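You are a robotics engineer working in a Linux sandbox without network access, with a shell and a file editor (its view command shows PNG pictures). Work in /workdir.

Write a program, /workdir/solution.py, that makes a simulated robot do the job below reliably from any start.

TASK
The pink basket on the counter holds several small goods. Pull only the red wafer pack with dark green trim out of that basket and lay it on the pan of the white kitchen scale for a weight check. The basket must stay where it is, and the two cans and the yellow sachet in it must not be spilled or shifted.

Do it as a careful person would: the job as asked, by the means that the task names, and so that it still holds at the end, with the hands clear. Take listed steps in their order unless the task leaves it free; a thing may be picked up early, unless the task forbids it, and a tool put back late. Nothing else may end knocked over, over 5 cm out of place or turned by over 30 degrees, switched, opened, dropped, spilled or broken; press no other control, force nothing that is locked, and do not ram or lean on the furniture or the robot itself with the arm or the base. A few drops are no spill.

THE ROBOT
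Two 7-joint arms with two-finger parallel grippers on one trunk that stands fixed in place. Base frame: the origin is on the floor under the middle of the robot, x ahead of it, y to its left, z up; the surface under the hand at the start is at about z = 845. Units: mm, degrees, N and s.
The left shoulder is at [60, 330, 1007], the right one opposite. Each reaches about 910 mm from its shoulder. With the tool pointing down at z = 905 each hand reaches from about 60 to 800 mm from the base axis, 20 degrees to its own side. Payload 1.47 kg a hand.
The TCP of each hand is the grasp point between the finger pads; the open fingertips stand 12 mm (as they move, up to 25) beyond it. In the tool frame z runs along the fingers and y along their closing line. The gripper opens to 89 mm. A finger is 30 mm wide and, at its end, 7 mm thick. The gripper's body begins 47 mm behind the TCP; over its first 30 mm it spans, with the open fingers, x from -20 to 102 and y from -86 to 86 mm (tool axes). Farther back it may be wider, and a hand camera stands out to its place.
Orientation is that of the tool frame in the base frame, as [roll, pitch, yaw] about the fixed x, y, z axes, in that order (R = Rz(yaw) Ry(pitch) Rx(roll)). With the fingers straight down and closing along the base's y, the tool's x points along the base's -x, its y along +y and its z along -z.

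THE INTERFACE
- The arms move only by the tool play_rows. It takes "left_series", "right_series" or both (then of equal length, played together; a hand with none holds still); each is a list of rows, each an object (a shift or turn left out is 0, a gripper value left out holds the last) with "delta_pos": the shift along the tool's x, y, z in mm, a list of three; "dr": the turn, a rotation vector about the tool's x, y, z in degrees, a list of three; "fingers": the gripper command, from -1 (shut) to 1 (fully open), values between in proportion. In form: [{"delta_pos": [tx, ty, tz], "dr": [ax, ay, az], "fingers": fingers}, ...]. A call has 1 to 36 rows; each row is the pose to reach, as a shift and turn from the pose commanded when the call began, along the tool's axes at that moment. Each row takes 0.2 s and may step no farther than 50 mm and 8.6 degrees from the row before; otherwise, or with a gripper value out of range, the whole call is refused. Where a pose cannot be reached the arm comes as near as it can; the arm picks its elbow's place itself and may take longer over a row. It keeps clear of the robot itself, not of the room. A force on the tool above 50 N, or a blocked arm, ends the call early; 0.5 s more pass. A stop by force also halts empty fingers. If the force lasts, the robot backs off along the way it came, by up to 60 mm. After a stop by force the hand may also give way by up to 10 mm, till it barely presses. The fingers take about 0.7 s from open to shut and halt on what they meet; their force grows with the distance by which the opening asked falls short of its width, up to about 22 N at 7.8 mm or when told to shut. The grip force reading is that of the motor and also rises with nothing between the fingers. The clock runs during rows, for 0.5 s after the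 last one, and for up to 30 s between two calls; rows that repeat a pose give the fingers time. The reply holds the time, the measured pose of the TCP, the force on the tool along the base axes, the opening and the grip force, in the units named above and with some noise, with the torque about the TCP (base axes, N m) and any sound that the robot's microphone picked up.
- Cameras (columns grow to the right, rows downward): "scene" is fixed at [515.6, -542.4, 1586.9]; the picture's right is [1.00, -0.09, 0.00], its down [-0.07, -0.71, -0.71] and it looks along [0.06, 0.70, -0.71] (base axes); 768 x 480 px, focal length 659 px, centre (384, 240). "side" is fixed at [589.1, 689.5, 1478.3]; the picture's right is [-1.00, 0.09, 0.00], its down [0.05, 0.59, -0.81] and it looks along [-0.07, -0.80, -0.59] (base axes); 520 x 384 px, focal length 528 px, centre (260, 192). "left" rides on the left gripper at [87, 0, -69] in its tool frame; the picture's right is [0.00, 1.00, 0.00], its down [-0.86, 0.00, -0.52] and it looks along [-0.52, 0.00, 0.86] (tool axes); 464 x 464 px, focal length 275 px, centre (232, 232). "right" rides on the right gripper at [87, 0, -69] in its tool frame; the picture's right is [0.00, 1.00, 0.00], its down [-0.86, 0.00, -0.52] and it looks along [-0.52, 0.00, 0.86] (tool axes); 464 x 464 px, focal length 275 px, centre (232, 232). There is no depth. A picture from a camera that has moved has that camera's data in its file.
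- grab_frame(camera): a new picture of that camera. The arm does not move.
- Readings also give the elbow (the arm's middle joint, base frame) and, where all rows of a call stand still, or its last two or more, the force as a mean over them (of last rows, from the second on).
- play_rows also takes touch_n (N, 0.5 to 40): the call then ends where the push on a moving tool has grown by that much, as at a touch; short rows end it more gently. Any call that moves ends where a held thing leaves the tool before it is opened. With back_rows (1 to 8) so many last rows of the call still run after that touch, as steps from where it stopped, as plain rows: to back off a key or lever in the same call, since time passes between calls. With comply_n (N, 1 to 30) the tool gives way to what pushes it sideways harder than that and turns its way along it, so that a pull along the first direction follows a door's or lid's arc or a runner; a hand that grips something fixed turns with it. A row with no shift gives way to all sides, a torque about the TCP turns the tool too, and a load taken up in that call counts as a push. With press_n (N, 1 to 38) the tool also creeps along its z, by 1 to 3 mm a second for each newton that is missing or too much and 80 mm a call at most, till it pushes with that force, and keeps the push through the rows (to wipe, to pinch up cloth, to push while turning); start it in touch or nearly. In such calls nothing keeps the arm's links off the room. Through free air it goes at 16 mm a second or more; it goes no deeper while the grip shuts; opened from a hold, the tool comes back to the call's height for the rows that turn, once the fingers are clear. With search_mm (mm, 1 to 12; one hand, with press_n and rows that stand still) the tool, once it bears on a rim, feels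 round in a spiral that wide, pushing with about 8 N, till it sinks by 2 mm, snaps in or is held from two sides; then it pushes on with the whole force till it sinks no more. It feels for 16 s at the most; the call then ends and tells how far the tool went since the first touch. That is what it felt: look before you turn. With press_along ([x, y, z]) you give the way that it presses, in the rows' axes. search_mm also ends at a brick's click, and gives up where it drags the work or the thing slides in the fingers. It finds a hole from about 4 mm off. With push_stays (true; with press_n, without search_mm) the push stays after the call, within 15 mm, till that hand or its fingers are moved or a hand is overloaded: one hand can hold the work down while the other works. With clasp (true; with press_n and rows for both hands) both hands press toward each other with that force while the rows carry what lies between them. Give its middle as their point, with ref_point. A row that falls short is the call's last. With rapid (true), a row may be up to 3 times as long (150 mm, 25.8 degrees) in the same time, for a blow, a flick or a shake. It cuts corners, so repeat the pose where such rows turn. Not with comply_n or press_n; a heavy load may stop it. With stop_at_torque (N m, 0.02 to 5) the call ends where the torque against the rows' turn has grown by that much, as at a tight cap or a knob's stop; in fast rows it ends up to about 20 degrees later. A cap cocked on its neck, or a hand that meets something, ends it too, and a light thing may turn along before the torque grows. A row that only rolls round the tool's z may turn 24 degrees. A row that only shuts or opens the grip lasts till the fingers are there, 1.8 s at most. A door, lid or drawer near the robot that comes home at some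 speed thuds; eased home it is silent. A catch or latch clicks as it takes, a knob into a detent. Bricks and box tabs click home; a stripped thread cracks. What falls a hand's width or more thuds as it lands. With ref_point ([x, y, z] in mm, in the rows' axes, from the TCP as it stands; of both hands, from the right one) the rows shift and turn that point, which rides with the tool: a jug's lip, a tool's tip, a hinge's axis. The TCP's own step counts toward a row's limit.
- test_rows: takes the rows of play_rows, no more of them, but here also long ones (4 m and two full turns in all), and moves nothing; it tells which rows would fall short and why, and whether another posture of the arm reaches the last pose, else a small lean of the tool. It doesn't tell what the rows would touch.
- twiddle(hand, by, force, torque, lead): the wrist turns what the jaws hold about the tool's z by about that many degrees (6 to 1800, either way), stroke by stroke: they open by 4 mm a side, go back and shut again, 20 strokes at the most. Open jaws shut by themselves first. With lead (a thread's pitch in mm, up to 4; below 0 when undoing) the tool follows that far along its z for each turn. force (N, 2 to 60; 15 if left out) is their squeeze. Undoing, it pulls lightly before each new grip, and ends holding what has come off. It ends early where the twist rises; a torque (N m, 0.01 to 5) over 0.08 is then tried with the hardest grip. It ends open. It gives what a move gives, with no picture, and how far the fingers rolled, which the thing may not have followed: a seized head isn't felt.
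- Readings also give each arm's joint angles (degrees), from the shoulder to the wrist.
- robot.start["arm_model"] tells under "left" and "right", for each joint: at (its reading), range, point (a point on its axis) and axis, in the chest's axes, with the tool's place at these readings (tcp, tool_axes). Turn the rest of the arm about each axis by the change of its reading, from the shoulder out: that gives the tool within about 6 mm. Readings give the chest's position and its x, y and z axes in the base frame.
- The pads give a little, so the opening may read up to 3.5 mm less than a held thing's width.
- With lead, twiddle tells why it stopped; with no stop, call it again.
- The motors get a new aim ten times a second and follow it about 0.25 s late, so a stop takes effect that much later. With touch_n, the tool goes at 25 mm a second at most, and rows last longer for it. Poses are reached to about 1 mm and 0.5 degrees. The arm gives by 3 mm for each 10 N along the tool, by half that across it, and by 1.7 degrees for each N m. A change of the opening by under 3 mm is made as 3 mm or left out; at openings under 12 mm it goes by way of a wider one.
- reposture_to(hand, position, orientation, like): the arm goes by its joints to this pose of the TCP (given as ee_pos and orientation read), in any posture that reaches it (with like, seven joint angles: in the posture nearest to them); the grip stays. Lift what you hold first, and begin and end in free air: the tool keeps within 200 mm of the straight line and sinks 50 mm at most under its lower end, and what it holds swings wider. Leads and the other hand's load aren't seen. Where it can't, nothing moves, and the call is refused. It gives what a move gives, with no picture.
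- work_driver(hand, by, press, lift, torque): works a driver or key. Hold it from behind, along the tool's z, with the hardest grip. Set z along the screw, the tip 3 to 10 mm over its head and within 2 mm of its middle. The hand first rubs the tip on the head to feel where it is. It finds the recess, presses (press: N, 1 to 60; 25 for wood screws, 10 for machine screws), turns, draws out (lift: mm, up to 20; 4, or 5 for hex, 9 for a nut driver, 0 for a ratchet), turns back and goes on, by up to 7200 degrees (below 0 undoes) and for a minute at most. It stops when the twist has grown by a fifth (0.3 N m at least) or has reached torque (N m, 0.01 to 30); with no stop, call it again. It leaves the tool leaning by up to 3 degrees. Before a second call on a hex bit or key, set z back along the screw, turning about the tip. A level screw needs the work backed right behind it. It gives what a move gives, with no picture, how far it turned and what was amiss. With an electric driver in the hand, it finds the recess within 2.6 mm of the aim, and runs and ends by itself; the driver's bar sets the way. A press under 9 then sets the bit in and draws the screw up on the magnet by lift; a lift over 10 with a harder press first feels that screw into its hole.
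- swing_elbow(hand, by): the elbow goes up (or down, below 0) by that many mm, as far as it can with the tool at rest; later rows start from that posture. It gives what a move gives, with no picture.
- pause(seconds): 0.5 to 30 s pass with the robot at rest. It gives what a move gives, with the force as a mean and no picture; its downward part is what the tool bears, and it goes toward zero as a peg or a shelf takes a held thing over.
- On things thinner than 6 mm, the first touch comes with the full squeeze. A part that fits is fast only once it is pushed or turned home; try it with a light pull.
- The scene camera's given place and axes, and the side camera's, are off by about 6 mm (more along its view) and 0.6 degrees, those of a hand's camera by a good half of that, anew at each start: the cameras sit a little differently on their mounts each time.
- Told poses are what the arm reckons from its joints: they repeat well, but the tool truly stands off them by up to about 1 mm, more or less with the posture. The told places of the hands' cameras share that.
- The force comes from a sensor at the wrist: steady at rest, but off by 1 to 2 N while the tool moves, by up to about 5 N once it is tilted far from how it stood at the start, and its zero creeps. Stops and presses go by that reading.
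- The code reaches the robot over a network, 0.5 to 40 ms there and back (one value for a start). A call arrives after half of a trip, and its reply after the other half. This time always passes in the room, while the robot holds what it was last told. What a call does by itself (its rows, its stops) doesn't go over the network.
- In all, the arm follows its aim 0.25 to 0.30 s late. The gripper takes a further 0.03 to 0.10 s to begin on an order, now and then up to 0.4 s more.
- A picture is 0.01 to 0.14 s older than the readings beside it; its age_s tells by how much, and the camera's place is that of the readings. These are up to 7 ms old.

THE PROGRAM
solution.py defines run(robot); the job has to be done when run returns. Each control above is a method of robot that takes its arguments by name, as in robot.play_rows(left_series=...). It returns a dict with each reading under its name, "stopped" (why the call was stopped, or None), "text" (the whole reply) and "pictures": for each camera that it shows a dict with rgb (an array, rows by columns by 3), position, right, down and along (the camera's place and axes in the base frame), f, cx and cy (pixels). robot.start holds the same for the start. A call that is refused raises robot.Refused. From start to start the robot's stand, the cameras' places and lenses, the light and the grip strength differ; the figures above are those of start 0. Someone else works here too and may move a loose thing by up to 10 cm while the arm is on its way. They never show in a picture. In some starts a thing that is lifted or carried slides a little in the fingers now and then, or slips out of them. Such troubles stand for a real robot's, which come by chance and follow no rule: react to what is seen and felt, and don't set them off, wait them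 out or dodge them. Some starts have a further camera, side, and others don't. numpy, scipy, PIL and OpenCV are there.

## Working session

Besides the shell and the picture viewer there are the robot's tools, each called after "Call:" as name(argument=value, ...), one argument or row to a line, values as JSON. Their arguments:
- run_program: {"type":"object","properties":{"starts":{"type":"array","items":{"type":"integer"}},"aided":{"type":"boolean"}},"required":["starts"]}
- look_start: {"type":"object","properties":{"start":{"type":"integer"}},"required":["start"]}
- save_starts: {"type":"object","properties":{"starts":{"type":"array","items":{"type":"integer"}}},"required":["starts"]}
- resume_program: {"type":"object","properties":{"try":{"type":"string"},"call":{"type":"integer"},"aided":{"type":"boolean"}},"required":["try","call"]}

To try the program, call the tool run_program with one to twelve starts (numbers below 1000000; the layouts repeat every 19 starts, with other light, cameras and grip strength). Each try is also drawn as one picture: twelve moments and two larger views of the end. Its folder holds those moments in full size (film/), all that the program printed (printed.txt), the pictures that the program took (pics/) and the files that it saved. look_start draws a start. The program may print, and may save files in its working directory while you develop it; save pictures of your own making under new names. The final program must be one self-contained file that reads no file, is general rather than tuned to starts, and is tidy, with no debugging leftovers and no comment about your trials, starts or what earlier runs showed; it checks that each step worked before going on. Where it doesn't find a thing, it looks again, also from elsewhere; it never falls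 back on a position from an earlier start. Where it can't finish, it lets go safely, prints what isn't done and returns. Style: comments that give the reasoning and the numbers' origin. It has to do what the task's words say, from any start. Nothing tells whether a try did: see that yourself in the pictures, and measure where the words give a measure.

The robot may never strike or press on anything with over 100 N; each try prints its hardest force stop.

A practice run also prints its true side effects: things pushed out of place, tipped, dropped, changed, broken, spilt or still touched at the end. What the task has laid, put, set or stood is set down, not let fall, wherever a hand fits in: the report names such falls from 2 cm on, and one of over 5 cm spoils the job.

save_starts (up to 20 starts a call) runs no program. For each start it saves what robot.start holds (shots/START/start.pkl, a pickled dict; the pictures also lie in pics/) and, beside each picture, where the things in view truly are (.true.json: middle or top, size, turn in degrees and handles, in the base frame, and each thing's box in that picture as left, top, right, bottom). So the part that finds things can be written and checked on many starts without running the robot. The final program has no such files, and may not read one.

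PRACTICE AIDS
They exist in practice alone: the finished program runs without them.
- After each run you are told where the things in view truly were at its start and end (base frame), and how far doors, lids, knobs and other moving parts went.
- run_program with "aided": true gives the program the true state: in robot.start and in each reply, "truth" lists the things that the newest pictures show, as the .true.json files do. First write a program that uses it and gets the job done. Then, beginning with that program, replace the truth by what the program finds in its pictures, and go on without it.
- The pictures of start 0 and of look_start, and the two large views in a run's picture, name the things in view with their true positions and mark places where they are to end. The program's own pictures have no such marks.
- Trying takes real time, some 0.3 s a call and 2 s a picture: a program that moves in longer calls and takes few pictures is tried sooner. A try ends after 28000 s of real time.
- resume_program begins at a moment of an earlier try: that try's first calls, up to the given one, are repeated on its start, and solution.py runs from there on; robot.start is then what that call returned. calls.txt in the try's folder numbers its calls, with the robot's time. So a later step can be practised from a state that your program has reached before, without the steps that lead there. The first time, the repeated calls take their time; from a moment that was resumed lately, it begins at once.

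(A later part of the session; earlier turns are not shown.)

Call:
run_program(
  starts=[49,50,51,52,53,54,55,56,57,58,59,60],
)

```text
start 49: the program ran to its end; ended at 70 s after 67 calls; force stops 0; side effects: none; picture: runs/028_start49/film.png
truly, at the start (base frame, mm): wafer pack middle [505.0, 18.0, 859.0], turned -90.0 degrees; kitchen scale pan top [773.0, -50.0, 863.0], turned -90.0 degrees; liver spread can middle [455.0, 110.0, 867.0], turned -90.0 degrees; mango drink sachet middle [505.0, -88.0, 853.0], turned -90.0 degrees; meat loaf can middle [560.0, 113.0, 891.0], turned -90.0 degrees; pink basket middle [505.0, 0.0, 879.0], turned -90.0 degrees; refill bottle cap middle [700.0, 225.0, 1033.0], turned -90.0 degrees; fish sauce cap middle [690.0, -230.0, 1011.0], turned -50.0 degrees; soy sauce cap middle [680.0, -315.0, 1033.0], turned -160.0 degrees; empty refill bottle middle [700.0, 225.0, 942.0], turned -90.0 degrees; fish sauce bottle middle [690.0, -230.0, 930.0], turned -50.0 degrees; soy sauce cap middle [695.0, -400.0, 1033.0], turned 70.0 degrees; soy sauce bottle middle [680.0, -315.0, 942.0], turned -160.0 degrees; kitchen scale tare button middle [669.0, -105.0, 864.0], slid to -0.0 (shut 0.0, open 2.0)
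truly, at the end (base frame, mm): wafer pack middle [772.0, -48.0, 872.0]; kitchen scale pan top [773.0, -50.0, 863.0], turned -90.0 degrees; liver spread can middle [455.0, 110.0, 867.0], turned -90.0 degrees; mango drink sachet middle [505.0, -88.0, 853.0], turned -90.0 degrees; meat loaf can middle [560.0, 113.0, 891.0], turned -90.0 degrees; pink basket middle [505.0, 0.0, 879.0], turned -90.0 degrees; fish sauce cap middle [690.0, -230.0, 1011.0], turned -50.0 degrees; kitchen scale tare button middle [669.0, -105.0, 864.0], slid to -0.0 (shut 0.0, open 2.0); kitchen scale middle [755.0, -50.0, 854.0], turned -90.0 degrees; fish sauce bottle middle [690.0, -230.0, 930.0], turned -50.0 degrees; refill bottle cap middle [700.0, 225.0, 1033.0], turned -90.0 degrees; rice scoop middle [770.0, 110.0, 866.0], turned 2.0 degrees; soy sauce cap middle [680.0, -315.0, 1033.0], turned -160.0 degrees; empty refill bottle middle [700.0, 225.0, 942.0], turned -90.0 degrees; sponge middle [860.0, -185.0, 861.0], turned 0.0 degrees; soy sauce bottle middle [680.0, -315.0, 942.0], turned -160.0 degrees
truly, parts that move: kitchen scale tare button slides from 0 (shut) to 2 (open) mm: -0 at the start, -0 to -0 on the way, -0 at the end; left counter cupboard door turns from 0 (shut) to 108 (open) degrees: 0 at the start, 0 to 0 on the way, 0 at the end
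Basket at [506.0, 2.0, 913.0], turned 90 degrees; scale at [756.0, -47.0, 863.0], turned -0 degrees.
Wafer pack at [506.0, 19.0, 860.0], turned -90 degrees.
Wafer pack at [773.0, -46.0, 875.0], turned 1 degrees.
Done: the wafer pack lies on the pan of the scale.

start 50: the program ran to its end; ended at 73 s after 69 calls; force stops 0; side effects: none; picture: runs/028_start50/film.png
truly, at the start (base frame, mm): wafer pack middle [505.0, 18.0, 859.0], turned -90.0 degrees; kitchen scale pan top [773.0, -50.0, 863.0], turned -90.0 degrees; liver spread can middle [455.0, 110.0, 867.0], turned -90.0 degrees; mango drink sachet middle [505.0, -88.0, 853.0], turned -90.0 degrees; meat loaf can middle [560.0, 113.0, 891.0], turned -90.0 degrees; pink basket middle [505.0, 0.0, 879.0], turned -90.0 degrees; fish sauce cap middle [690.0, -230.0, 1011.0], turned -50.0 degrees; soy sauce cap middle [680.0, -315.0, 1033.0], turned -160.0 degrees; refill bottle cap middle [700.0, 225.0, 1033.0], turned -90.0 degrees; fish sauce bottle middle [690.0, -230.0, 930.0], turned -50.0 degrees; soy sauce bottle middle [680.0, -315.0, 942.0], turned -160.0 degrees; soy sauce cap middle [695.0, -400.0, 1033.0], turned 70.0 degrees; empty refill bottle middle [700.0, 225.0, 942.0], turned -90.0 degrees; kitchen scale tare button middle [669.0, -105.0, 864.0], slid to -0.0 (shut 0.0, open 2.0)
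truly, at the end (base frame, mm): wafer pack middle [773.0, -48.0, 872.0]; kitchen scale pan top [773.0, -50.0, 863.0], turned -90.0 degrees; liver spread can middle [455.0, 110.0, 867.0], turned -90.0 degrees; mango drink sachet middle [505.0, -88.0, 853.0], turned -90.0 degrees; meat loaf can middle [560.0, 113.0, 891.0], turned -90.0 degrees; pink basket middle [505.0, 0.0, 879.0], turned -90.0 degrees; fish sauce cap middle [690.0, -230.0, 1011.0], turned -50.0 degrees; kitchen scale tare button middle [669.0, -105.0, 864.0], slid to -0.0 (shut 0.0, open 2.0); kitchen scale middle [755.0, -50.0, 854.0], turned -90.0 degrees; fish sauce bottle middle [690.0, -230.0, 930.0], turned -50.0 degrees; refill bottle cap middle [700.0, 225.0, 1033.0], turned -90.0 degrees; rice scoop middle [770.0, 110.0, 866.0], turned 2.0 degrees; soy sauce cap middle [680.0, -315.0, 1033.0], turned -160.0 degrees; empty refill bottle middle [700.0, 225.0, 942.0], turned -90.0 degrees; sponge middle [860.0, -185.0, 861.0], turned 0.0 degrees; soy sauce bottle middle [680.0, -315.0, 942.0], turned -160.0 degrees
truly, parts that move: kitchen scale tare button slides from 0 (shut) to 2 (open) mm: -0 at the start, -0 to -0 on the way, -0 at the end; left counter cupboard door turns from 0 (shut) to 108 (open) degrees: 0 at the start, 0 to 0 on the way, 0 at the end
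Basket at [505.0, 3.0, 913.0], turned 90 degrees; scale at [755.0, -47.0, 863.0], turned -0 degrees.
Wafer pack at [506.0, 19.0, 859.0], turned -90 degrees.
Wafer pack at [774.0, -46.0, 876.0], turned 2 degrees.
Done: the wafer pack lies on the pan of the scale.

start 51: the program ran to its end; ended at 71 s after 69 calls; force stops 0; side effects: none; picture: runs/028_start51/film.png
truly, at the start (base frame, mm): wafer pack middle [505.0, 18.0, 859.0], turned -90.0 degrees; kitchen scale pan top [773.0, -50.0, 863.0], turned -90.0 degrees; liver spread can middle [455.0, 110.0, 867.0], turned -90.0 degrees; mango drink sachet middle [505.0, -88.0, 853.0], turned -90.0 degrees; meat loaf can middle [560.0, 113.0, 891.0], turned -90.0 degrees; pink basket middle [505.0, 0.0, 879.0], turned -90.0 degrees; fish sauce cap middle [690.0, -230.0, 1011.0], turned -50.0 degrees; refill bottle cap middle [700.0, 225.0, 1033.0], turned -90.0 degrees; soy sauce cap middle [680.0, -315.0, 1033.0], turned -160.0 degrees; fish sauce bottle middle [690.0, -230.0, 930.0], turned -50.0 degrees; soy sauce bottle middle [680.0, -315.0, 942.0], turned -160.0 degrees; kitchen scale tare button middle [669.0, -105.0, 864.0], slid to -0.0 (shut 0.0, open 2.0); empty refill bottle middle [700.0, 225.0, 942.0], turned -90.0 degrees; soy sauce cap middle [695.0, -400.0, 1033.0], turned 70.0 degrees; soy sauce bottle middle [695.0, -400.0, 942.0], turned 70.0 degrees
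truly, at the end (base frame, mm): wafer pack middle [774.0, -51.0, 872.0]; kitchen scale pan top [773.0, -50.0, 863.0], turned -90.0 degrees; liver spread can middle [455.0, 110.0, 867.0], turned -90.0 degrees; mango drink sachet middle [505.0, -88.0, 853.0], turned -90.0 degrees; meat loaf can middle [560.0, 113.0, 891.0], turned -90.0 degrees; pink basket middle [505.0, 0.0, 879.0], turned -90.0 degrees; fish sauce cap middle [690.0, -230.0, 1011.0], turned -50.0 degrees; kitchen scale tare button middle [669.0, -105.0, 864.0], slid to -0.0 (shut 0.0, open 2.0); kitchen scale middle [755.0, -50.0, 854.0], turned -90.0 degrees; fish sauce bottle middle [690.0, -230.0, 930.0], turned -50.0 degrees; refill bottle cap middle [700.0, 225.0, 1033.0], turned -90.0 degrees; rice scoop middle [770.0, 110.0, 866.0], turned 2.0 degrees; soy sauce cap middle [680.0, -315.0, 1033.0], turned -160.0 degrees; empty refill bottle middle [700.0, 225.0, 942.0], turned -90.0 degrees; sponge middle [860.0, -185.0, 861.0], turned 0.0 degrees; soy sauce bottle middle [680.0, -315.0, 942.0], turned -160.0 degrees
truly, parts that move: kitchen scale tare button slides from 0 (shut) to 2 (open) mm: -0 at the start, -0 to -0 on the way, -0 at the end; left counter cupboard door turns from 0 (shut) to 108 (open) degrees: 0 at the start, 0 to 0 on the way, 0 at the end
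Basket at [507.0, -0.0, 915.0], turned 90 degrees; scale at [757.0, -50.0, 865.0], turned -0 degrees.
Wafer pack at [507.0, 17.0, 860.0], turned 90 degrees.
Wafer pack at [776.0, -52.0, 877.0], turned 3 degrees.
Done: the wafer pack lies on the pan of the scale.

start 52: the program ran to its end; ended at 73 s after 68 calls; force stops 0; side effects: none; picture: runs/028_start52/film.png
truly, at the start (base frame, mm): wafer pack middle [505.0, 18.0, 859.0], turned -90.0 degrees; kitchen scale pan top [773.0, -50.0, 863.0], turned -90.0 degrees; liver spread can middle [455.0, 110.0, 867.0], turned -90.0 degrees; mango drink sachet middle [505.0, -88.0, 853.0], turned -90.0 degrees; meat loaf can middle [560.0, 113.0, 891.0], turned -90.0 degrees; pink basket middle [505.0, 0.0, 879.0], turned -90.0 degrees; refill bottle cap middle [700.0, 225.0, 1033.0], turned -90.0 degrees; fish sauce cap middle [690.0, -230.0, 1011.0], turned -50.0 degrees; soy sauce cap middle [680.0, -315.0, 1033.0], turned -160.0 degrees; empty refill bottle middle [700.0, 225.0, 942.0], turned -90.0 degrees; soy sauce cap middle [695.0, -400.0, 1033.0], turned 70.0 degrees; fish sauce bottle middle [690.0, -230.0, 930.0], turned -50.0 degrees; soy sauce bottle middle [680.0, -315.0, 942.0], turned -160.0 degrees
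truly, at the end (base frame, mm): wafer pack middle [769.0, -55.0, 872.0]; kitchen scale pan top [773.0, -50.0, 863.0], turned -90.0 degrees; liver spread can middle [455.0, 110.0, 867.0], turned -90.0 degrees; mango drink sachet middle [505.0, -88.0, 853.0], turned -90.0 degrees; meat loaf can middle [560.0, 113.0, 891.0], turned -90.0 degrees; pink basket middle [505.0, 0.0, 879.0], turned -90.0 degrees; fish sauce cap middle [690.0, -230.0, 1011.0], turned -50.0 degrees; kitchen scale tare button middle [669.0, -105.0, 864.0], slid to -0.0 (shut 0.0, open 2.0); kitchen scale middle [755.0, -50.0, 854.0], turned -90.0 degrees; fish sauce bottle middle [690.0, -230.0, 930.0], turned -50.0 degrees; refill bottle cap middle [700.0, 225.0, 1033.0], turned -90.0 degrees; rice scoop middle [770.0, 110.0, 866.0], turned 2.0 degrees; soy sauce cap middle [680.0, -315.0, 1033.0], turned -160.0 degrees; empty refill bottle middle [700.0, 225.0, 942.0], turned -90.0 degrees; sponge middle [860.0, -185.0, 861.0], turned 0.0 degrees; soy sauce bottle middle [680.0, -315.0, 942.0], turned -160.0 degrees
truly, parts that move: kitchen scale tare button slides from 0 (shut) to 2 (open) mm: -0 at the start, -0 to -0 on the way, -0 at the end; left counter cupboard door turns from 0 (shut) to 108 (open) degrees: 0 at the start, 0 to 0 on the way, 0 at the end
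Basket at [503.0, -3.0, 913.0], turned 90 degrees; scale at [753.0, -53.0, 863.0], turned 0 degrees.
Wafer pack at [504.0, 14.0, 860.0], turned 90 degrees.
Wafer pack at [767.0, -59.0, 874.0], turned 2 degrees.
Done: the wafer pack lies on the pan of the scale.

start 53: the program ran to its end; ended at 71 s after 69 calls; force stops 0; side effects: none; picture: runs/028_start53/film.png
truly, at the start (base frame, mm): wafer pack middle [505.0, 18.0, 859.0], turned -90.0 degrees; kitchen scale pan top [773.0, -50.0, 863.0], turned -90.0 degrees; liver spread can middle [455.0, 110.0, 867.0], turned -90.0 degrees; mango drink sachet middle [505.0, -88.0, 853.0], turned -90.0 degrees; meat loaf can middle [560.0, 113.0, 891.0], turned -90.0 degrees; pink basket middle [505.0, 0.0, 879.0], turned -90.0 degrees; refill bottle cap middle [700.0, 225.0, 1033.0], turned -90.0 degrees; soy sauce cap middle [680.0, -315.0, 1033.0], turned -160.0 degrees; fish sauce cap middle [690.0, -230.0, 1011.0], turned -50.0 degrees; empty refill bottle middle [700.0, 225.0, 942.0], turned -90.0 degrees; soy sauce cap middle [695.0, -400.0, 1033.0], turned 70.0 degrees; fish sauce bottle middle [690.0, -230.0, 930.0], turned -50.0 degrees; soy sauce bottle middle [680.0, -315.0, 942.0], turned -160.0 degrees
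truly, at the end (base frame, mm): wafer pack middle [769.0, -49.0, 872.0]; kitchen scale pan top [773.0, -50.0, 863.0], turned -90.0 degrees; liver spread can middle [455.0, 110.0, 867.0], turned -90.0 degrees; mango drink sachet middle [505.0, -88.0, 853.0], turned -90.0 degrees; meat loaf can middle [560.0, 113.0, 891.0], turned -90.0 degrees; pink basket middle [505.0, 0.0, 879.0], turned -90.0 degrees; fish sauce cap middle [690.0, -230.0, 1011.0], turned -50.0 degrees; kitchen scale tare button middle [669.0, -105.0, 864.0], slid to -0.0 (shut 0.0, open 2.0); kitchen scale middle [755.0, -50.0, 854.0], turned -90.0 degrees; fish sauce bottle middle [690.0, -230.0, 930.0], turned -50.0 degrees; refill bottle cap middle [700.0, 225.0, 1033.0], turned -90.0 degrees; rice scoop middle [770.0, 110.0, 866.0], turned 2.0 degrees; soy sauce cap middle [680.0, -315.0, 1033.0], turned -160.0 degrees; empty refill bottle middle [700.0, 225.0, 942.0], turned -90.0 degrees; sponge middle [860.0, -185.0, 861.0], turned 0.0 degrees; soy sauce bottle middle [680.0, -315.0, 942.0], turned -160.0 degrees
truly, parts that move: kitchen scale tare button slides from 0 (shut) to 2 (open) mm: -0 at the start, -0 to -0 on the way, -0 at the end; left counter cupboard door turns from 0 (shut) to 108 (open) degrees: 0 at the start, 0 to 0 on the way, 0 at the end
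Basket at [503.0, 1.0, 913.0], turned 90 degrees; scale at [752.0, -48.0, 863.0], turned -0 degrees.
Wafer pack at [503.0, 19.0, 860.0], turned -90 degrees.
Wafer pack at [768.0, -48.0, 876.0], turned 3 degrees.
Done: the wafer pack lies on the pan of the scale.

start 54: the program ran to its end; ended at 71 s after 68 calls; force stops 0; side effects: none; picture: runs/028_start54/film.png
truly, at the start (base frame, mm): wafer pack middle [505.0, 18.0, 859.0], turned -90.0 degrees; kitchen scale pan top [773.0, -50.0, 863.0], turned -90.0 degrees; liver spread can middle [455.0, 110.0, 867.0], turned -90.0 degrees; mango drink sachet middle [505.0, -88.0, 853.0], turned -90.0 degrees; meat loaf can middle [560.0, 113.0, 891.0], turned -90.0 degrees; pink basket middle [505.0, 0.0, 879.0], turned -90.0 degrees; refill bottle cap middle [700.0, 225.0, 1033.0], turned -90.0 degrees; soy sauce cap middle [680.0, -315.0, 1033.0], turned -160.0 degrees; fish sauce cap middle [690.0, -230.0, 1011.0], turned -50.0 degrees; empty refill bottle middle [700.0, 225.0, 942.0], turned -90.0 degrees; soy sauce cap middle [695.0, -400.0, 1033.0], turned 70.0 degrees; fish sauce bottle middle [690.0, -230.0, 930.0], turned -50.0 degrees; soy sauce bottle middle [680.0, -315.0, 942.0], turned -160.0 degrees
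truly, at the end (base frame, mm): wafer pack middle [773.0, -51.0, 872.0]; kitchen scale pan top [773.0, -50.0, 863.0], turned -90.0 degrees; liver spread can middle [455.0, 110.0, 867.0], turned -90.0 degrees; mango drink sachet middle [505.0, -88.0, 853.0], turned -90.0 degrees; meat loaf can middle [560.0, 113.0, 891.0], turned -90.0 degrees; pink basket middle [505.0, 0.0, 879.0], turned -90.0 degrees; fish sauce cap middle [690.0, -230.0, 1011.0], turned -50.0 degrees; kitchen scale tare button middle [669.0, -105.0, 864.0], slid to -0.0 (shut 0.0, open 2.0); kitchen scale middle [755.0, -50.0, 854.0], turned -90.0 degrees; fish sauce bottle middle [690.0, -230.0, 930.0], turned -50.0 degrees; refill bottle cap middle [700.0, 225.0, 1033.0], turned -90.0 degrees; rice scoop middle [770.0, 110.0, 866.0], turned 2.0 degrees; soy sauce cap middle [680.0, -315.0, 1033.0], turned -160.0 degrees; empty refill bottle middle [700.0, 225.0, 942.0], turned -90.0 degrees; sponge middle [860.0, -185.0, 861.0], turned 0.0 degrees; soy sauce bottle middle [680.0, -315.0, 942.0], turned -160.0 degrees
truly, parts that move: kitchen scale tare button slides from 0 (shut) to 2 (open) mm: -0 at the start, -0 to -0 on the way, -0 at the end; left counter cupboard door turns from 0 (shut) to 108 (open) degrees: 0 at the start, 0 to 0 on the way, 0 at the end
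Basket at [504.0, 1.0, 913.0], turned 90 degrees; scale at [753.0, -48.0, 863.0], turned -0 degrees.
Wafer pack at [504.0, 18.0, 860.0], turned 90 degrees.
Wafer pack at [772.0, -50.0, 875.0], turned 4 degrees.
Done: the wafer pack lies on the pan of the scale.

start 55: the program ran to its end; ended at 72 s after 69 calls; force stops 0; side effects: none; picture: runs/028_start55/film.png
truly, at the start (base frame, mm): wafer pack middle [505.0, 18.0, 859.0], turned -90.0 degrees; kitchen scale pan top [773.0, -50.0, 863.0], turned -90.0 degrees; liver spread can middle [455.0, 110.0, 867.0], turned -90.0 degrees; mango drink sachet middle [505.0, -88.0, 853.0], turned -90.0 degrees; meat loaf can middle [560.0, 113.0, 891.0], turned -90.0 degrees; pink basket middle [505.0, 0.0, 879.0], turned -90.0 degrees; soy sauce cap middle [680.0, -315.0, 1033.0], turned -160.0 degrees; fish sauce cap middle [690.0, -230.0, 1011.0], turned -50.0 degrees; soy sauce bottle middle [680.0, -315.0, 942.0], turned -160.0 degrees; fish sauce bottle middle [690.0, -230.0, 930.0], turned -50.0 degrees; soy sauce cap middle [695.0, -400.0, 1033.0], turned 70.0 degrees; kitchen scale tare button middle [669.0, -105.0, 864.0], slid to -0.0 (shut 0.0, open 2.0); soy sauce bottle middle [695.0, -400.0, 942.0], turned 70.0 degrees; soy sauce cap middle [685.0, -480.0, 1033.0], turned 25.0 degrees; refill bottle cap middle [700.0, 225.0, 1033.0], turned -90.0 degrees; soy sauce bottle middle [685.0, -480.0, 942.0], turned 25.0 degrees
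truly, at the end (base frame, mm): wafer pack middle [773.0, -57.0, 872.0]; kitchen scale pan top [773.0, -50.0, 863.0], turned -90.0 degrees; liver spread can middle [455.0, 110.0, 867.0], turned -90.0 degrees; mango drink sachet middle [505.0, -88.0, 853.0], turned -90.0 degrees; meat loaf can middle [560.0, 113.0, 891.0], turned -90.0 degrees; pink basket middle [505.0, 0.0, 879.0], turned -90.0 degrees; fish sauce cap middle [690.0, -230.0, 1011.0], turned -50.0 degrees; kitchen scale tare button middle [669.0, -105.0, 864.0], slid to -0.0 (shut 0.0, open 2.0); kitchen scale middle [755.0, -50.0, 854.0], turned -90.0 degrees; fish sauce bottle middle [690.0, -230.0, 930.0], turned -50.0 degrees; refill bottle cap middle [700.0, 225.0, 1033.0], turned -90.0 degrees; rice scoop middle [770.0, 110.0, 866.0], turned 2.0 degrees; soy sauce cap middle [680.0, -315.0, 1033.0], turned -160.0 degrees; sponge middle [860.0, -185.0, 861.0], turned 0.0 degrees; empty refill bottle middle [700.0, 225.0, 942.0], turned -90.0 degrees; soy sauce bottle middle [680.0, -315.0, 942.0], turned -160.0 degrees
truly, parts that move: kitchen scale tare button slides from 0 (shut) to 2 (open) mm: -0 at the start, -0 to -0 on the way, -0 at the end; left counter cupboard door turns from 0 (shut) to 108 (open) degrees: 0 at the start, 0 to 0 on the way, 0 at the end
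Basket at [506.0, -3.0, 913.0], turned 90 degrees; scale at [756.0, -53.0, 863.0], turned -0 degrees.
Wafer pack at [507.0, 14.0, 859.0], turned 90 degrees.
Wafer pack at [774.0, -60.0, 876.0], turned 2 degrees.
Done: the wafer pack lies on the pan of the scale.

start 56: the program ran to its end; ended at 73 s after 68 calls; force stops 0; side effects: none; picture: runs/028_start56/film.png
truly, at the start (base frame, mm): wafer pack middle [505.0, 18.0, 859.0], turned -90.0 degrees; kitchen scale pan top [773.0, -50.0, 863.0], turned -90.0 degrees; liver spread can middle [455.0, 110.0, 867.0], turned -90.0 degrees; mango drink sachet middle [505.0, -88.0, 853.0], turned -90.0 degrees; meat loaf can middle [560.0, 113.0, 891.0], turned -90.0 degrees; pink basket middle [505.0, 0.0, 879.0], turned -90.0 degrees; refill bottle cap middle [700.0, 225.0, 1033.0], turned -90.0 degrees; fish sauce cap middle [690.0, -230.0, 1011.0], turned -50.0 degrees; soy sauce cap middle [680.0, -315.0, 1033.0], turned -160.0 degrees; empty refill bottle middle [700.0, 225.0, 942.0], turned -90.0 degrees; fish sauce bottle middle [690.0, -230.0, 930.0], turned -50.0 degrees; kitchen scale tare button middle [669.0, -105.0, 864.0], slid to -0.0 (shut 0.0, open 2.0); soy sauce bottle middle [680.0, -315.0, 942.0], turned -160.0 degrees; soy sauce cap middle [695.0, -400.0, 1033.0], turned 70.0 degrees
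truly, at the end (base frame, mm): wafer pack middle [771.0, -49.0, 872.0]; kitchen scale pan top [773.0, -50.0, 863.0], turned -90.0 degrees; liver spread can middle [455.0, 110.0, 867.0], turned -90.0 degrees; mango drink sachet middle [505.0, -88.0, 853.0], turned -90.0 degrees; meat loaf can middle [560.0, 113.0, 891.0], turned -90.0 degrees; pink basket middle [505.0, 0.0, 879.0], turned -90.0 degrees; fish sauce cap middle [690.0, -230.0, 1011.0], turned -50.0 degrees; kitchen scale tare button middle [669.0, -105.0, 864.0], slid to -0.0 (shut 0.0, open 2.0); kitchen scale middle [755.0, -50.0, 854.0], turned -90.0 degrees; fish sauce bottle middle [690.0, -230.0, 930.0], turned -50.0 degrees; refill bottle cap middle [700.0, 225.0, 1033.0], turned -90.0 degrees; rice scoop middle [770.0, 110.0, 866.0], turned 2.0 degrees; soy sauce cap middle [680.0, -315.0, 1033.0], turned -160.0 degrees; empty refill bottle middle [700.0, 225.0, 942.0], turned -90.0 degrees; sponge middle [860.0, -185.0, 861.0], turned 0.0 degrees; soy sauce bottle middle [680.0, -315.0, 942.0], turned -160.0 degrees
truly, parts that move: kitchen scale tare button slides from 0 (shut) to 2 (open) mm: -0 at the start, -0 to -0 on the way, -0 at the end; left counter cupboard door turns from 0 (shut) to 108 (open) degrees: 0 at the start, 0 to 0 on the way, 0 at the end
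Basket at [503.0, 3.0, 914.0], turned 90 degrees; scale at [752.0, -46.0, 864.0], turned -0 degrees.
Wafer pack at [503.0, 19.0, 859.0], turned 90 degrees.
Wafer pack at [770.0, -47.0, 876.0], turned 3 degrees.
Done: the wafer pack lies on the pan of the scale.

start 57: the program ran to its end; ended at 71 s after 70 calls; force stops 0; side effects: none; picture: runs/028_start57/film.png
truly, at the start (base frame, mm): wafer pack middle [505.0, 68.0, 859.0], turned -90.0 degrees; kitchen scale pan top [773.0, 0.0, 863.0], turned -90.0 degrees; liver spread can middle [455.0, 160.0, 867.0], turned -90.0 degrees; mango drink sachet middle [505.0, -38.0, 853.0], turned -90.0 degrees; meat loaf can middle [560.0, 163.0, 891.0], turned -90.0 degrees; pink basket middle [505.0, 50.0, 879.0], turned -90.0 degrees; fish sauce cap middle [690.0, -180.0, 1011.0], turned -50.0 degrees; soy sauce cap middle [680.0, -265.0, 1033.0], turned -160.0 degrees; fish sauce bottle middle [690.0, -180.0, 930.0], turned -50.0 degrees; refill bottle cap middle [700.0, 275.0, 1033.0], turned -90.0 degrees; soy sauce bottle middle [680.0, -265.0, 942.0], turned -160.0 degrees; kitchen scale tare button middle [669.0, -55.0, 864.0], slid to -0.0 (shut 0.0, open 2.0); soy sauce cap middle [695.0, -350.0, 1033.0], turned 70.0 degrees; empty refill bottle middle [700.0, 275.0, 942.0], turned -90.0 degrees; soy sauce bottle middle [695.0, -350.0, 942.0], turned 70.0 degrees
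truly, at the end (base frame, mm): wafer pack middle [771.0, 2.0, 872.0]; kitchen scale pan top [773.0, 0.0, 863.0], turned -90.0 degrees; liver spread can middle [455.0, 160.0, 867.0], turned -90.0 degrees; mango drink sachet middle [505.0, -38.0, 853.0], turned -90.0 degrees; meat loaf can middle [560.0, 163.0, 891.0], turned -90.0 degrees; pink basket middle [505.0, 50.0, 879.0], turned -90.0 degrees; fish sauce cap middle [690.0, -180.0, 1011.0], turned -50.0 degrees; kitchen scale tare button middle [669.0, -55.0, 864.0], slid to -0.0 (shut 0.0, open 2.0); kitchen scale middle [755.0, 0.0, 854.0], turned -90.0 degrees; fish sauce bottle middle [690.0, -180.0, 930.0], turned -50.0 degrees; refill bottle cap middle [700.0, 275.0, 1033.0], turned -90.0 degrees; rice scoop middle [770.0, 160.0, 866.0], turned 2.0 degrees; soy sauce cap middle [680.0, -265.0, 1033.0], turned -160.0 degrees; empty refill bottle middle [700.0, 275.0, 942.0], turned -90.0 degrees; sponge middle [860.0, -135.0, 861.0], turned 0.0 degrees; soy sauce bottle middle [680.0, -265.0, 942.0], turned -160.0 degrees
truly, parts that move: kitchen scale tare button slides from 0 (shut) to 2 (open) mm: -0 at the start, -0 to -0 on the way, -0 at the end; left counter cupboard door turns from 0 (shut) to 108 (open) degrees: 0 at the start, 0 to 0 on the way, 0 at the end
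Basket at [504.0, 51.0, 915.0], turned 90 degrees; scale at [754.0, 2.0, 865.0], turned 0 degrees.
Wafer pack at [504.0, 68.0, 861.0], turned -90 degrees.
Wafer pack at [770.0, 3.0, 878.0], turned 4 degrees.
Done: the wafer pack lies on the pan of the scale.

start 58: the program ran to its end; ended at 73 s after 65 calls; force stops 0; side effects: none; picture: runs/028_start58/film.png
truly, at the start (base frame, mm): wafer pack middle [455.0, 18.0, 859.0], turned -90.0 degrees; kitchen scale pan top [723.0, -50.0, 863.0], turned -90.0 degrees; liver spread can middle [405.0, 110.0, 867.0], turned -90.0 degrees; mango drink sachet middle [455.0, -88.0, 853.0], turned -90.0 degrees; meat loaf can middle [510.0, 113.0, 891.0], turned -90.0 degrees; pink basket middle [455.0, 0.0, 879.0], turned -90.0 degrees; fish sauce cap middle [640.0, -230.0, 1011.0], turned -50.0 degrees; soy sauce cap middle [630.0, -315.0, 1033.0], turned -160.0 degrees; soy sauce bottle middle [630.0, -315.0, 942.0], turned -160.0 degrees; fish sauce bottle middle [640.0, -230.0, 930.0], turned -50.0 degrees; soy sauce cap middle [645.0, -400.0, 1033.0], turned 70.0 degrees; refill bottle cap middle [650.0, 225.0, 1033.0], turned -90.0 degrees; kitchen scale tare button middle [619.0, -105.0, 864.0], slid to -0.0 (shut 0.0, open 2.0); soy sauce bottle middle [645.0, -400.0, 942.0], turned 70.0 degrees; soy sauce cap middle [635.0, -480.0, 1033.0], turned 25.0 degrees; empty refill bottle middle [650.0, 225.0, 942.0], turned -90.0 degrees
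truly, at the end (base frame, mm): wafer pack middle [724.0, -48.0, 872.0]; kitchen scale pan top [723.0, -50.0, 863.0], turned -90.0 degrees; liver spread can middle [405.0, 110.0, 867.0], turned -90.0 degrees; mango drink sachet middle [455.0, -88.0, 853.0], turned -90.0 degrees; meat loaf can middle [510.0, 113.0, 891.0], turned -90.0 degrees; pink basket middle [455.0, 0.0, 879.0], turned -90.0 degrees; fish sauce cap middle [640.0, -230.0, 1011.0], turned -50.0 degrees; kitchen scale tare button middle [619.0, -105.0, 864.0], slid to -0.0 (shut 0.0, open 2.0); kitchen scale middle [705.0, -50.0, 854.0], turned -90.0 degrees; fish sauce bottle middle [640.0, -230.0, 930.0], turned -50.0 degrees; refill bottle cap middle [650.0, 225.0, 1033.0], turned -90.0 degrees; rice scoop middle [720.0, 110.0, 866.0], turned 2.0 degrees; soy sauce cap middle [630.0, -315.0, 1033.0], turned -160.0 degrees; empty refill bottle middle [650.0, 225.0, 942.0], turned -90.0 degrees; sponge middle [810.0, -185.0, 861.0], turned 0.0 degrees; soy sauce bottle middle [630.0, -315.0, 942.0], turned -160.0 degrees
truly, parts that move: kitchen scale tare button slides from 0 (shut) to 2 (open) mm: -0 at the start, -0 to -0 on the way, -0 at the end; left counter cupboard door turns from 0 (shut) to 108 (open) degrees: 0 at the start, 0 to 0 on the way, 0 at the end
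Basket at [455.0, 3.0, 915.0], turned 90 degrees; scale at [706.0, -46.0, 865.0], turned -0 degrees.
Wafer pack at [456.0, 20.0, 860.0], turned 90 degrees.
Wafer pack at [725.0, -46.0, 877.0], turned 3 degrees.
Done: the wafer pack lies on the pan of the scale.

start 59: the program ran to its end; ended at 104 s after 103 calls; force stops 0; side effects: none; picture: runs/028_start59/film.png
truly, at the start (base frame, mm): wafer pack middle [505.0, 18.0, 859.0], turned -90.0 degrees; kitchen scale pan top [773.0, -50.0, 863.0], turned -90.0 degrees; liver spread can middle [455.0, 110.0, 867.0], turned -90.0 degrees; mango drink sachet middle [505.0, -88.0, 853.0], turned -90.0 degrees; meat loaf can middle [560.0, 113.0, 891.0], turned -90.0 degrees; pink basket middle [505.0, 0.0, 879.0], turned -90.0 degrees; fish sauce cap middle [690.0, -230.0, 1011.0], turned -50.0 degrees; refill bottle cap middle [700.0, 225.0, 1033.0], turned -90.0 degrees; soy sauce cap middle [680.0, -315.0, 1033.0], turned -160.0 degrees; kitchen scale tare button middle [669.0, -105.0, 864.0], slid to -0.0 (shut 0.0, open 2.0); fish sauce bottle middle [690.0, -230.0, 930.0], turned -50.0 degrees; empty refill bottle middle [700.0, 225.0, 942.0], turned -90.0 degrees; soy sauce bottle middle [680.0, -315.0, 942.0], turned -160.0 degrees; soy sauce cap middle [695.0, -400.0, 1033.0], turned 70.0 degrees
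truly, at the end (base frame, mm): wafer pack middle [776.0, -50.0, 871.0]; kitchen scale pan top [773.0, -50.0, 863.0], turned -90.0 degrees; liver spread can middle [455.0, 110.0, 867.0], turned -90.0 degrees; mango drink sachet middle [505.0, -88.0, 853.0], turned -90.0 degrees; meat loaf can middle [560.0, 113.0, 891.0], turned -90.0 degrees; pink basket middle [505.0, 0.0, 879.0], turned -90.0 degrees; fish sauce cap middle [690.0, -230.0, 1011.0], turned -50.0 degrees; kitchen scale tare button middle [669.0, -105.0, 864.0], slid to -0.0 (shut 0.0, open 2.0); kitchen scale middle [755.0, -50.0, 854.0], turned -90.0 degrees; fish sauce bottle middle [690.0, -230.0, 930.0], turned -50.0 degrees; refill bottle cap middle [700.0, 225.0, 1033.0], turned -90.0 degrees; rice scoop middle [770.0, 110.0, 866.0], turned 2.0 degrees; soy sauce cap middle [680.0, -315.0, 1033.0], turned -160.0 degrees; empty refill bottle middle [700.0, 225.0, 942.0], turned -90.0 degrees; sponge middle [860.0, -185.0, 861.0], turned 0.0 degrees; soy sauce bottle middle [680.0, -315.0, 942.0], turned -160.0 degrees
truly, parts that move: kitchen scale tare button slides from 0 (shut) to 2 (open) mm: -0 at the start, -0 to -0 on the way, -0 at the end; left counter cupboard door turns from 0 (shut) to 108 (open) degrees: 0 at the start, 0 to 0 on the way, 0 at the end
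Basket at [505.0, 1.0, 914.0], turned 90 degrees; scale at [756.0, -48.0, 864.0], turned 0 degrees.
Wafer pack at [507.0, 19.0, 860.0], turned 90 degrees.
The pack is not where it was.
Wafer pack at [562.0, 28.0, 861.0], turned 91 degrees.
Sliding the pack to where the fingers fit round it.
Wafer pack at [520.0, 28.0, 858.0], turned -88 degrees.
Wafer pack at [777.0, -49.0, 874.0], turned 9 degrees.
Done: the wafer pack lies on the pan of the scale.

start 60: the program ran to its end; ended at 69 s after 70 calls; force stops 0; side effects: none; picture: runs/028_start60/film.png
truly, at the start (base frame, mm): wafer pack middle [505.0, 68.0, 859.0], turned -90.0 degrees; kitchen scale pan top [773.0, 0.0, 863.0], turned -90.0 degrees; liver spread can middle [455.0, 160.0, 867.0], turned -90.0 degrees; mango drink sachet middle [505.0, -38.0, 853.0], turned -90.0 degrees; meat loaf can middle [560.0, 163.0, 891.0], turned -90.0 degrees; pink basket middle [505.0, 50.0, 879.0], turned -90.0 degrees; refill bottle cap middle [700.0, 275.0, 1033.0], turned -90.0 degrees; empty refill bottle middle [700.0, 275.0, 942.0], turned -90.0 degrees; fish sauce cap middle [690.0, -180.0, 1011.0], turned -50.0 degrees; soy sauce cap middle [680.0, -265.0, 1033.0], turned -160.0 degrees; fish sauce bottle middle [690.0, -180.0, 930.0], turned -50.0 degrees; soy sauce bottle middle [680.0, -265.0, 942.0], turned -160.0 degrees; soy sauce cap middle [695.0, -350.0, 1033.0], turned 70.0 degrees; credit slip middle [700.0, 372.0, 846.0], its own corners [[635.0, 336.0, 845.0], [762.0, 332.0, 845.0], [765.0, 408.0, 845.0], [638.0, 412.0, 845.0]], 100% lying open; kitchen scale tare button middle [669.0, -55.0, 864.0], slid to -0.0 (shut 0.0, open 2.0); rice scoop middle [770.0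, 160.0, 866.0], turned 2.0 degrees
truly, at the end (base frame, mm): wafer pack middle [770.0, 1.0, 872.0]; kitchen scale pan top [773.0, 0.0, 863.0], turned -90.0 degrees; liver spread can middle [455.0, 160.0, 867.0], turned -90.0 degrees; mango drink sachet middle [505.0, -38.0, 853.0], turned -90.0 degrees; meat loaf can middle [560.0, 163.0, 891.0], turned -90.0 degrees; pink basket middle [505.0, 50.0, 879.0], turned -90.0 degrees; fish sauce cap middle [690.0, -180.0, 1011.0], turned -50.0 degrees; kitchen scale tare button middle [669.0, -55.0, 864.0], slid to -0.0 (shut 0.0, open 2.0); kitchen scale middle [755.0, 0.0, 854.0], turned -90.0 degrees; fish sauce bottle middle [690.0, -180.0, 930.0], turned -50.0 degrees; refill bottle cap middle [700.0, 275.0, 1033.0], turned -90.0 degrees; rice scoop middle [770.0, 160.0, 866.0], turned 2.0 degrees; soy sauce cap middle [680.0, -265.0, 1033.0], turned -160.0 degrees; empty refill bottle middle [700.0, 275.0, 942.0], turned -90.0 degrees; sponge middle [860.0, -135.0, 861.0], turned 0.0 degrees; soy sauce bottle middle [680.0, -265.0, 942.0], turned -160.0 degrees
truly, parts that move: kitchen scale tare button slides from 0 (shut) to 2 (open) mm: -0 at the start, -0 to -0 on the way, -0 at the end; left counter cupboard door turns from 0 (shut) to 108 (open) degrees: 0 at the start, 0 to 0 on the way, 0 at the end
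Basket at [503.0, 51.0, 913.0], turned 91 degrees; scale at [754.0, 1.0, 863.0], turned 0 degrees.
Wafer pack at [503.0, 68.0, 860.0], turned 91 degrees.
Wafer pack at [769.0, 2.0, 873.0], turned 2 degrees.
Done: the wafer pack lies on the pan of the scale.
```

View /workdir/runs/028_start59/film.png

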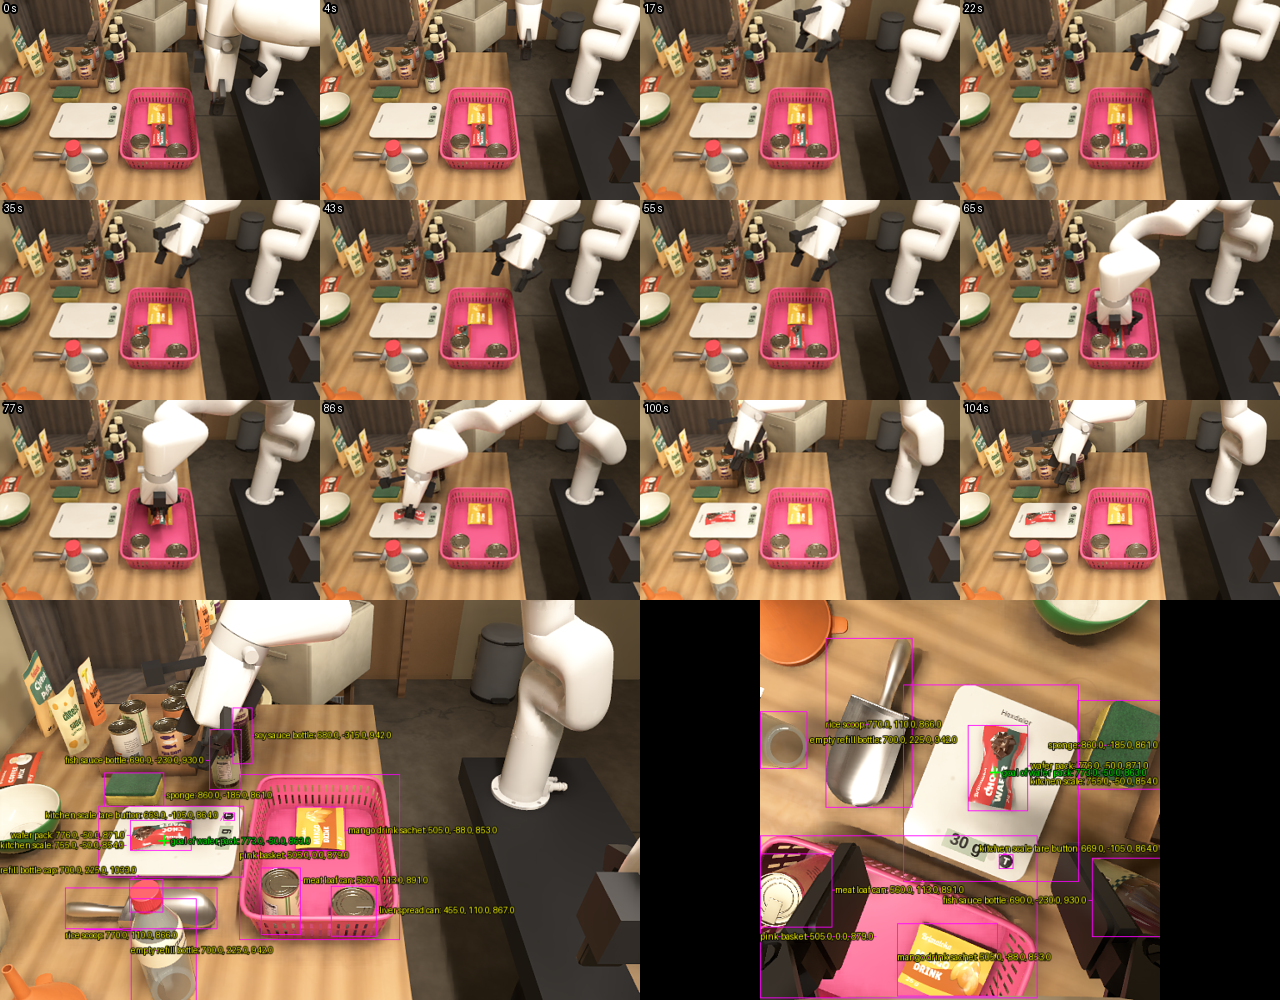

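View /workdir/runs/028_start55/film.png

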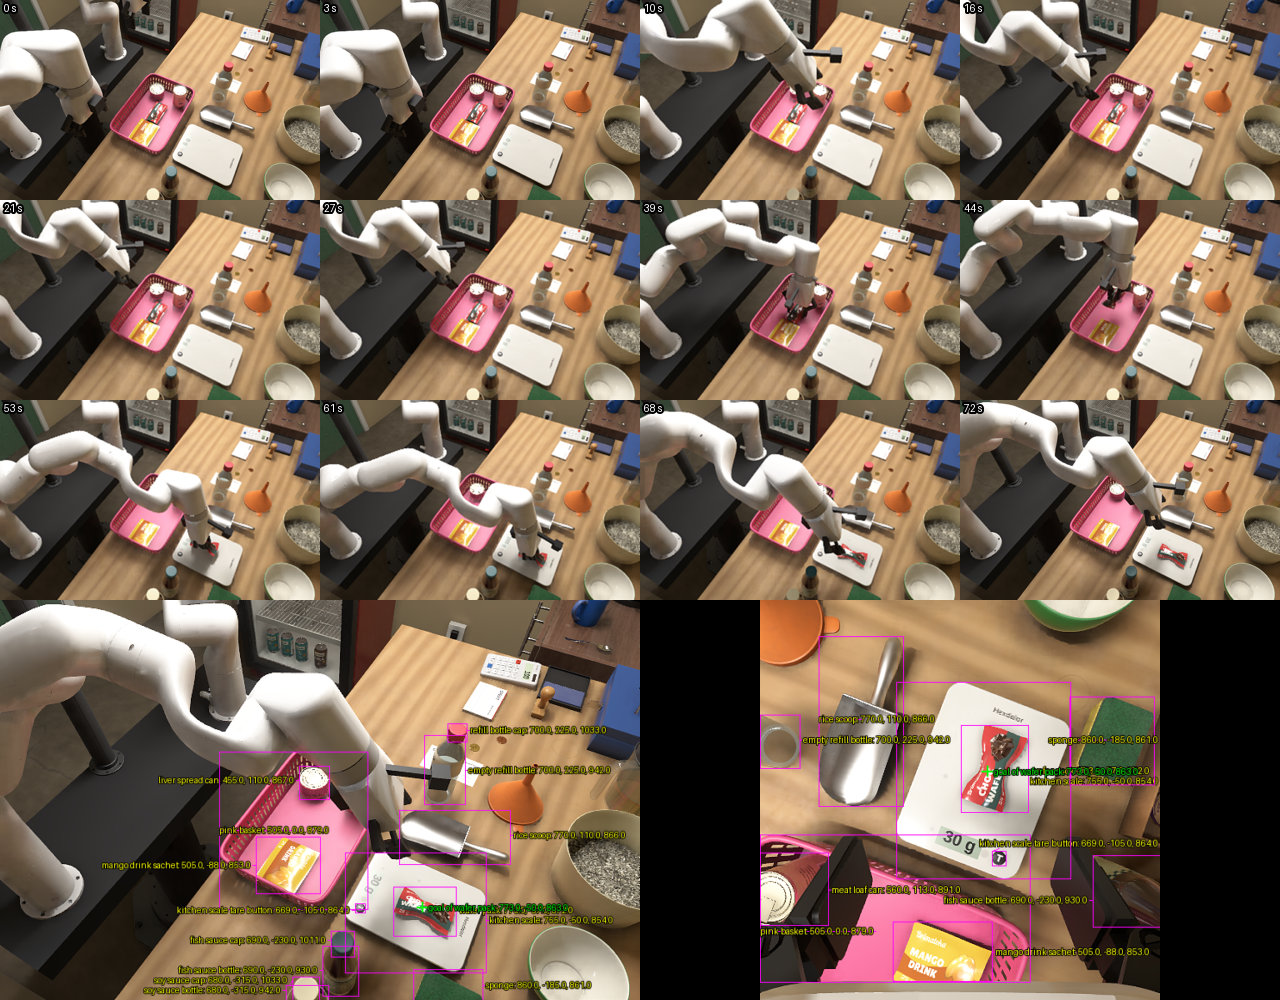

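```bash
cd /workdir && for s in 49 50 51 52 53 54 55 56 57 58 59 60; do echo "== $s: $(grep -i -c -E 'stop|left the tool|thud|sound' runs/028_start$s/calls.txt)"; done; ls runs/028_start59; sed -n 1,200p runs/028_start55/calls.txt | cut -c1-170
```

```text
== 49: 0
== 50: 0
== 51: 0
== 52: 0
== 53: 0
== 54: 0
== 55: 0
== 56: 0
== 57: 0
== 58: 0
== 59: 0
== 60: 0
calls.txt
film
film.png
pics
printed.txt
solution.py
1 3.0 s play_rows
2 3.4 s grab_frame
3 4.1 s test_rows
4 4.1 s test_rows
5 10.1 s play_rows
6 10.1 s grab_frame
7 10.2 s test_rows
8 11.7 s play_rows
9 11.7 s grab_frame
10 11.8 s test_rows
11 11.9 s test_rows
12 14.2 s play_rows
13 14.2 s grab_frame
14 14.4 s test_rows
15 15.5 s play_rows
16 15.5 s test_rows
17 17.3 s play_rows
18 17.3 s grab_frame
19 21.4 s test_rows
20 21.4 s test_rows
21 23.0 s play_rows
22 23.0 s grab_frame
23 23.1 s test_rows
24 24.7 s play_rows
25 24.7 s grab_frame
26 26.6 s test_rows
27 26.6 s test_rows
28 27.5 s test_rows
29 27.6 s test_rows
30 32.5 s play_rows
31 32.6 s grab_frame
32 33.8 s play_rows
33 35.8 s play_rows
34 35.8 s grab_frame
35 37.1 s play_rows
36 38.9 s play_rows
37 39.8 s play_rows
38 41.0 s play_rows
39 43.2 s play_rows
40 44.1 s play_rows
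41 44.1 s grab_frame
42 45.1 s play_rows
43 45.2 s grab_frame
44 45.4 s grab_frame
45 45.6 s test_rows
46 53.4 s play_rows
47 54.8 s play_rows
48 55.7 s play_rows
49 55.8 s grab_frame
50 56.8 s play_rows
51 56.8 s grab_frame
52 57.2 s grab_frame
53 57.5 s test_rows
54 61.0 s play_rows
55 62.0 s play_rows
56 63.1 s play_rows
57 63.1 s test_rows
58 63.2 s test_rows
59 63.2 s test_rows
60 63.2 s test_rows
61 63.2 s test_rows
62 65.8 s play_rows
63 65.8 s test_rows
64 67.6 s play_rows
65 67.6 s grab_frame
66 67.7 s test_rows
67 69.3 s play_rows
68 69.3 s grab_frame
69 71.9 s play_rows
```

```bash
cd /workdir && for s in 49 50 51 52 53 54 55 56 57 58 59 60; do f=runs/028_start$s/calls.txt; echo "$s frames $(grep -c grab_frame $f) plays $(grep -c play_rows $f)  $(awk '$4!="test_rows"{printf "%s", substr($4,1,1)}' $f)"; done; cmp solution.py runs/028_start60/solution.py && echo same
```

```text
49 frames 17 plays 28  pgpgpgpgppgpgpgpgppgppppppgpggppgpggpppppgpgp
50 frames 17 plays 29  pgpgpgpgppgpgpgpgppgppppppgpggpppgpggpppppgpgp
51 frames 17 plays 29  pgpgpgpgppgpgpgpgppgppppppgpggpppgpggpppppgpgp
52 frames 17 plays 29  pgpgpgpgppgpgpgpgppgppppppgpggpppgpggpppppgpgp
53 frames 17 plays 29  pgpgpgpgppgpgpgpgppgppppppgpggpppgpggpppppgpgp
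54 frames 17 plays 29  pgpgpgpgppgpgpgpgppgppppppgpggpppgpggpppppgpgp
55 frames 17 plays 29  pgpgpgpgppgpgpgpgppgppppppgpggpppgpggpppppgpgp
56 frames 17 plays 29  pgpgpgpgppgpgpgpgppgppppppgpggpppgpggpppppgpgp
57 frames 17 plays 29  pgpgpgpgppgpgpgpgppgppppppgpggpppgpggpppppgpgp
58 frames 17 plays 29  pgpgpgpgppgpgpgpgppgppppppgpggpppgpggpppppgpgp
59 frames 22 plays 40  pgppgpgpgppgpgpgpgppgpgpppppgpgpgppgppppppgpggpppgpggpppppgpgp
60 frames 17 plays 29  pgpgpgpgppgpgpgpgppgppppppgpggpppgpggpppppgpgp
same
```

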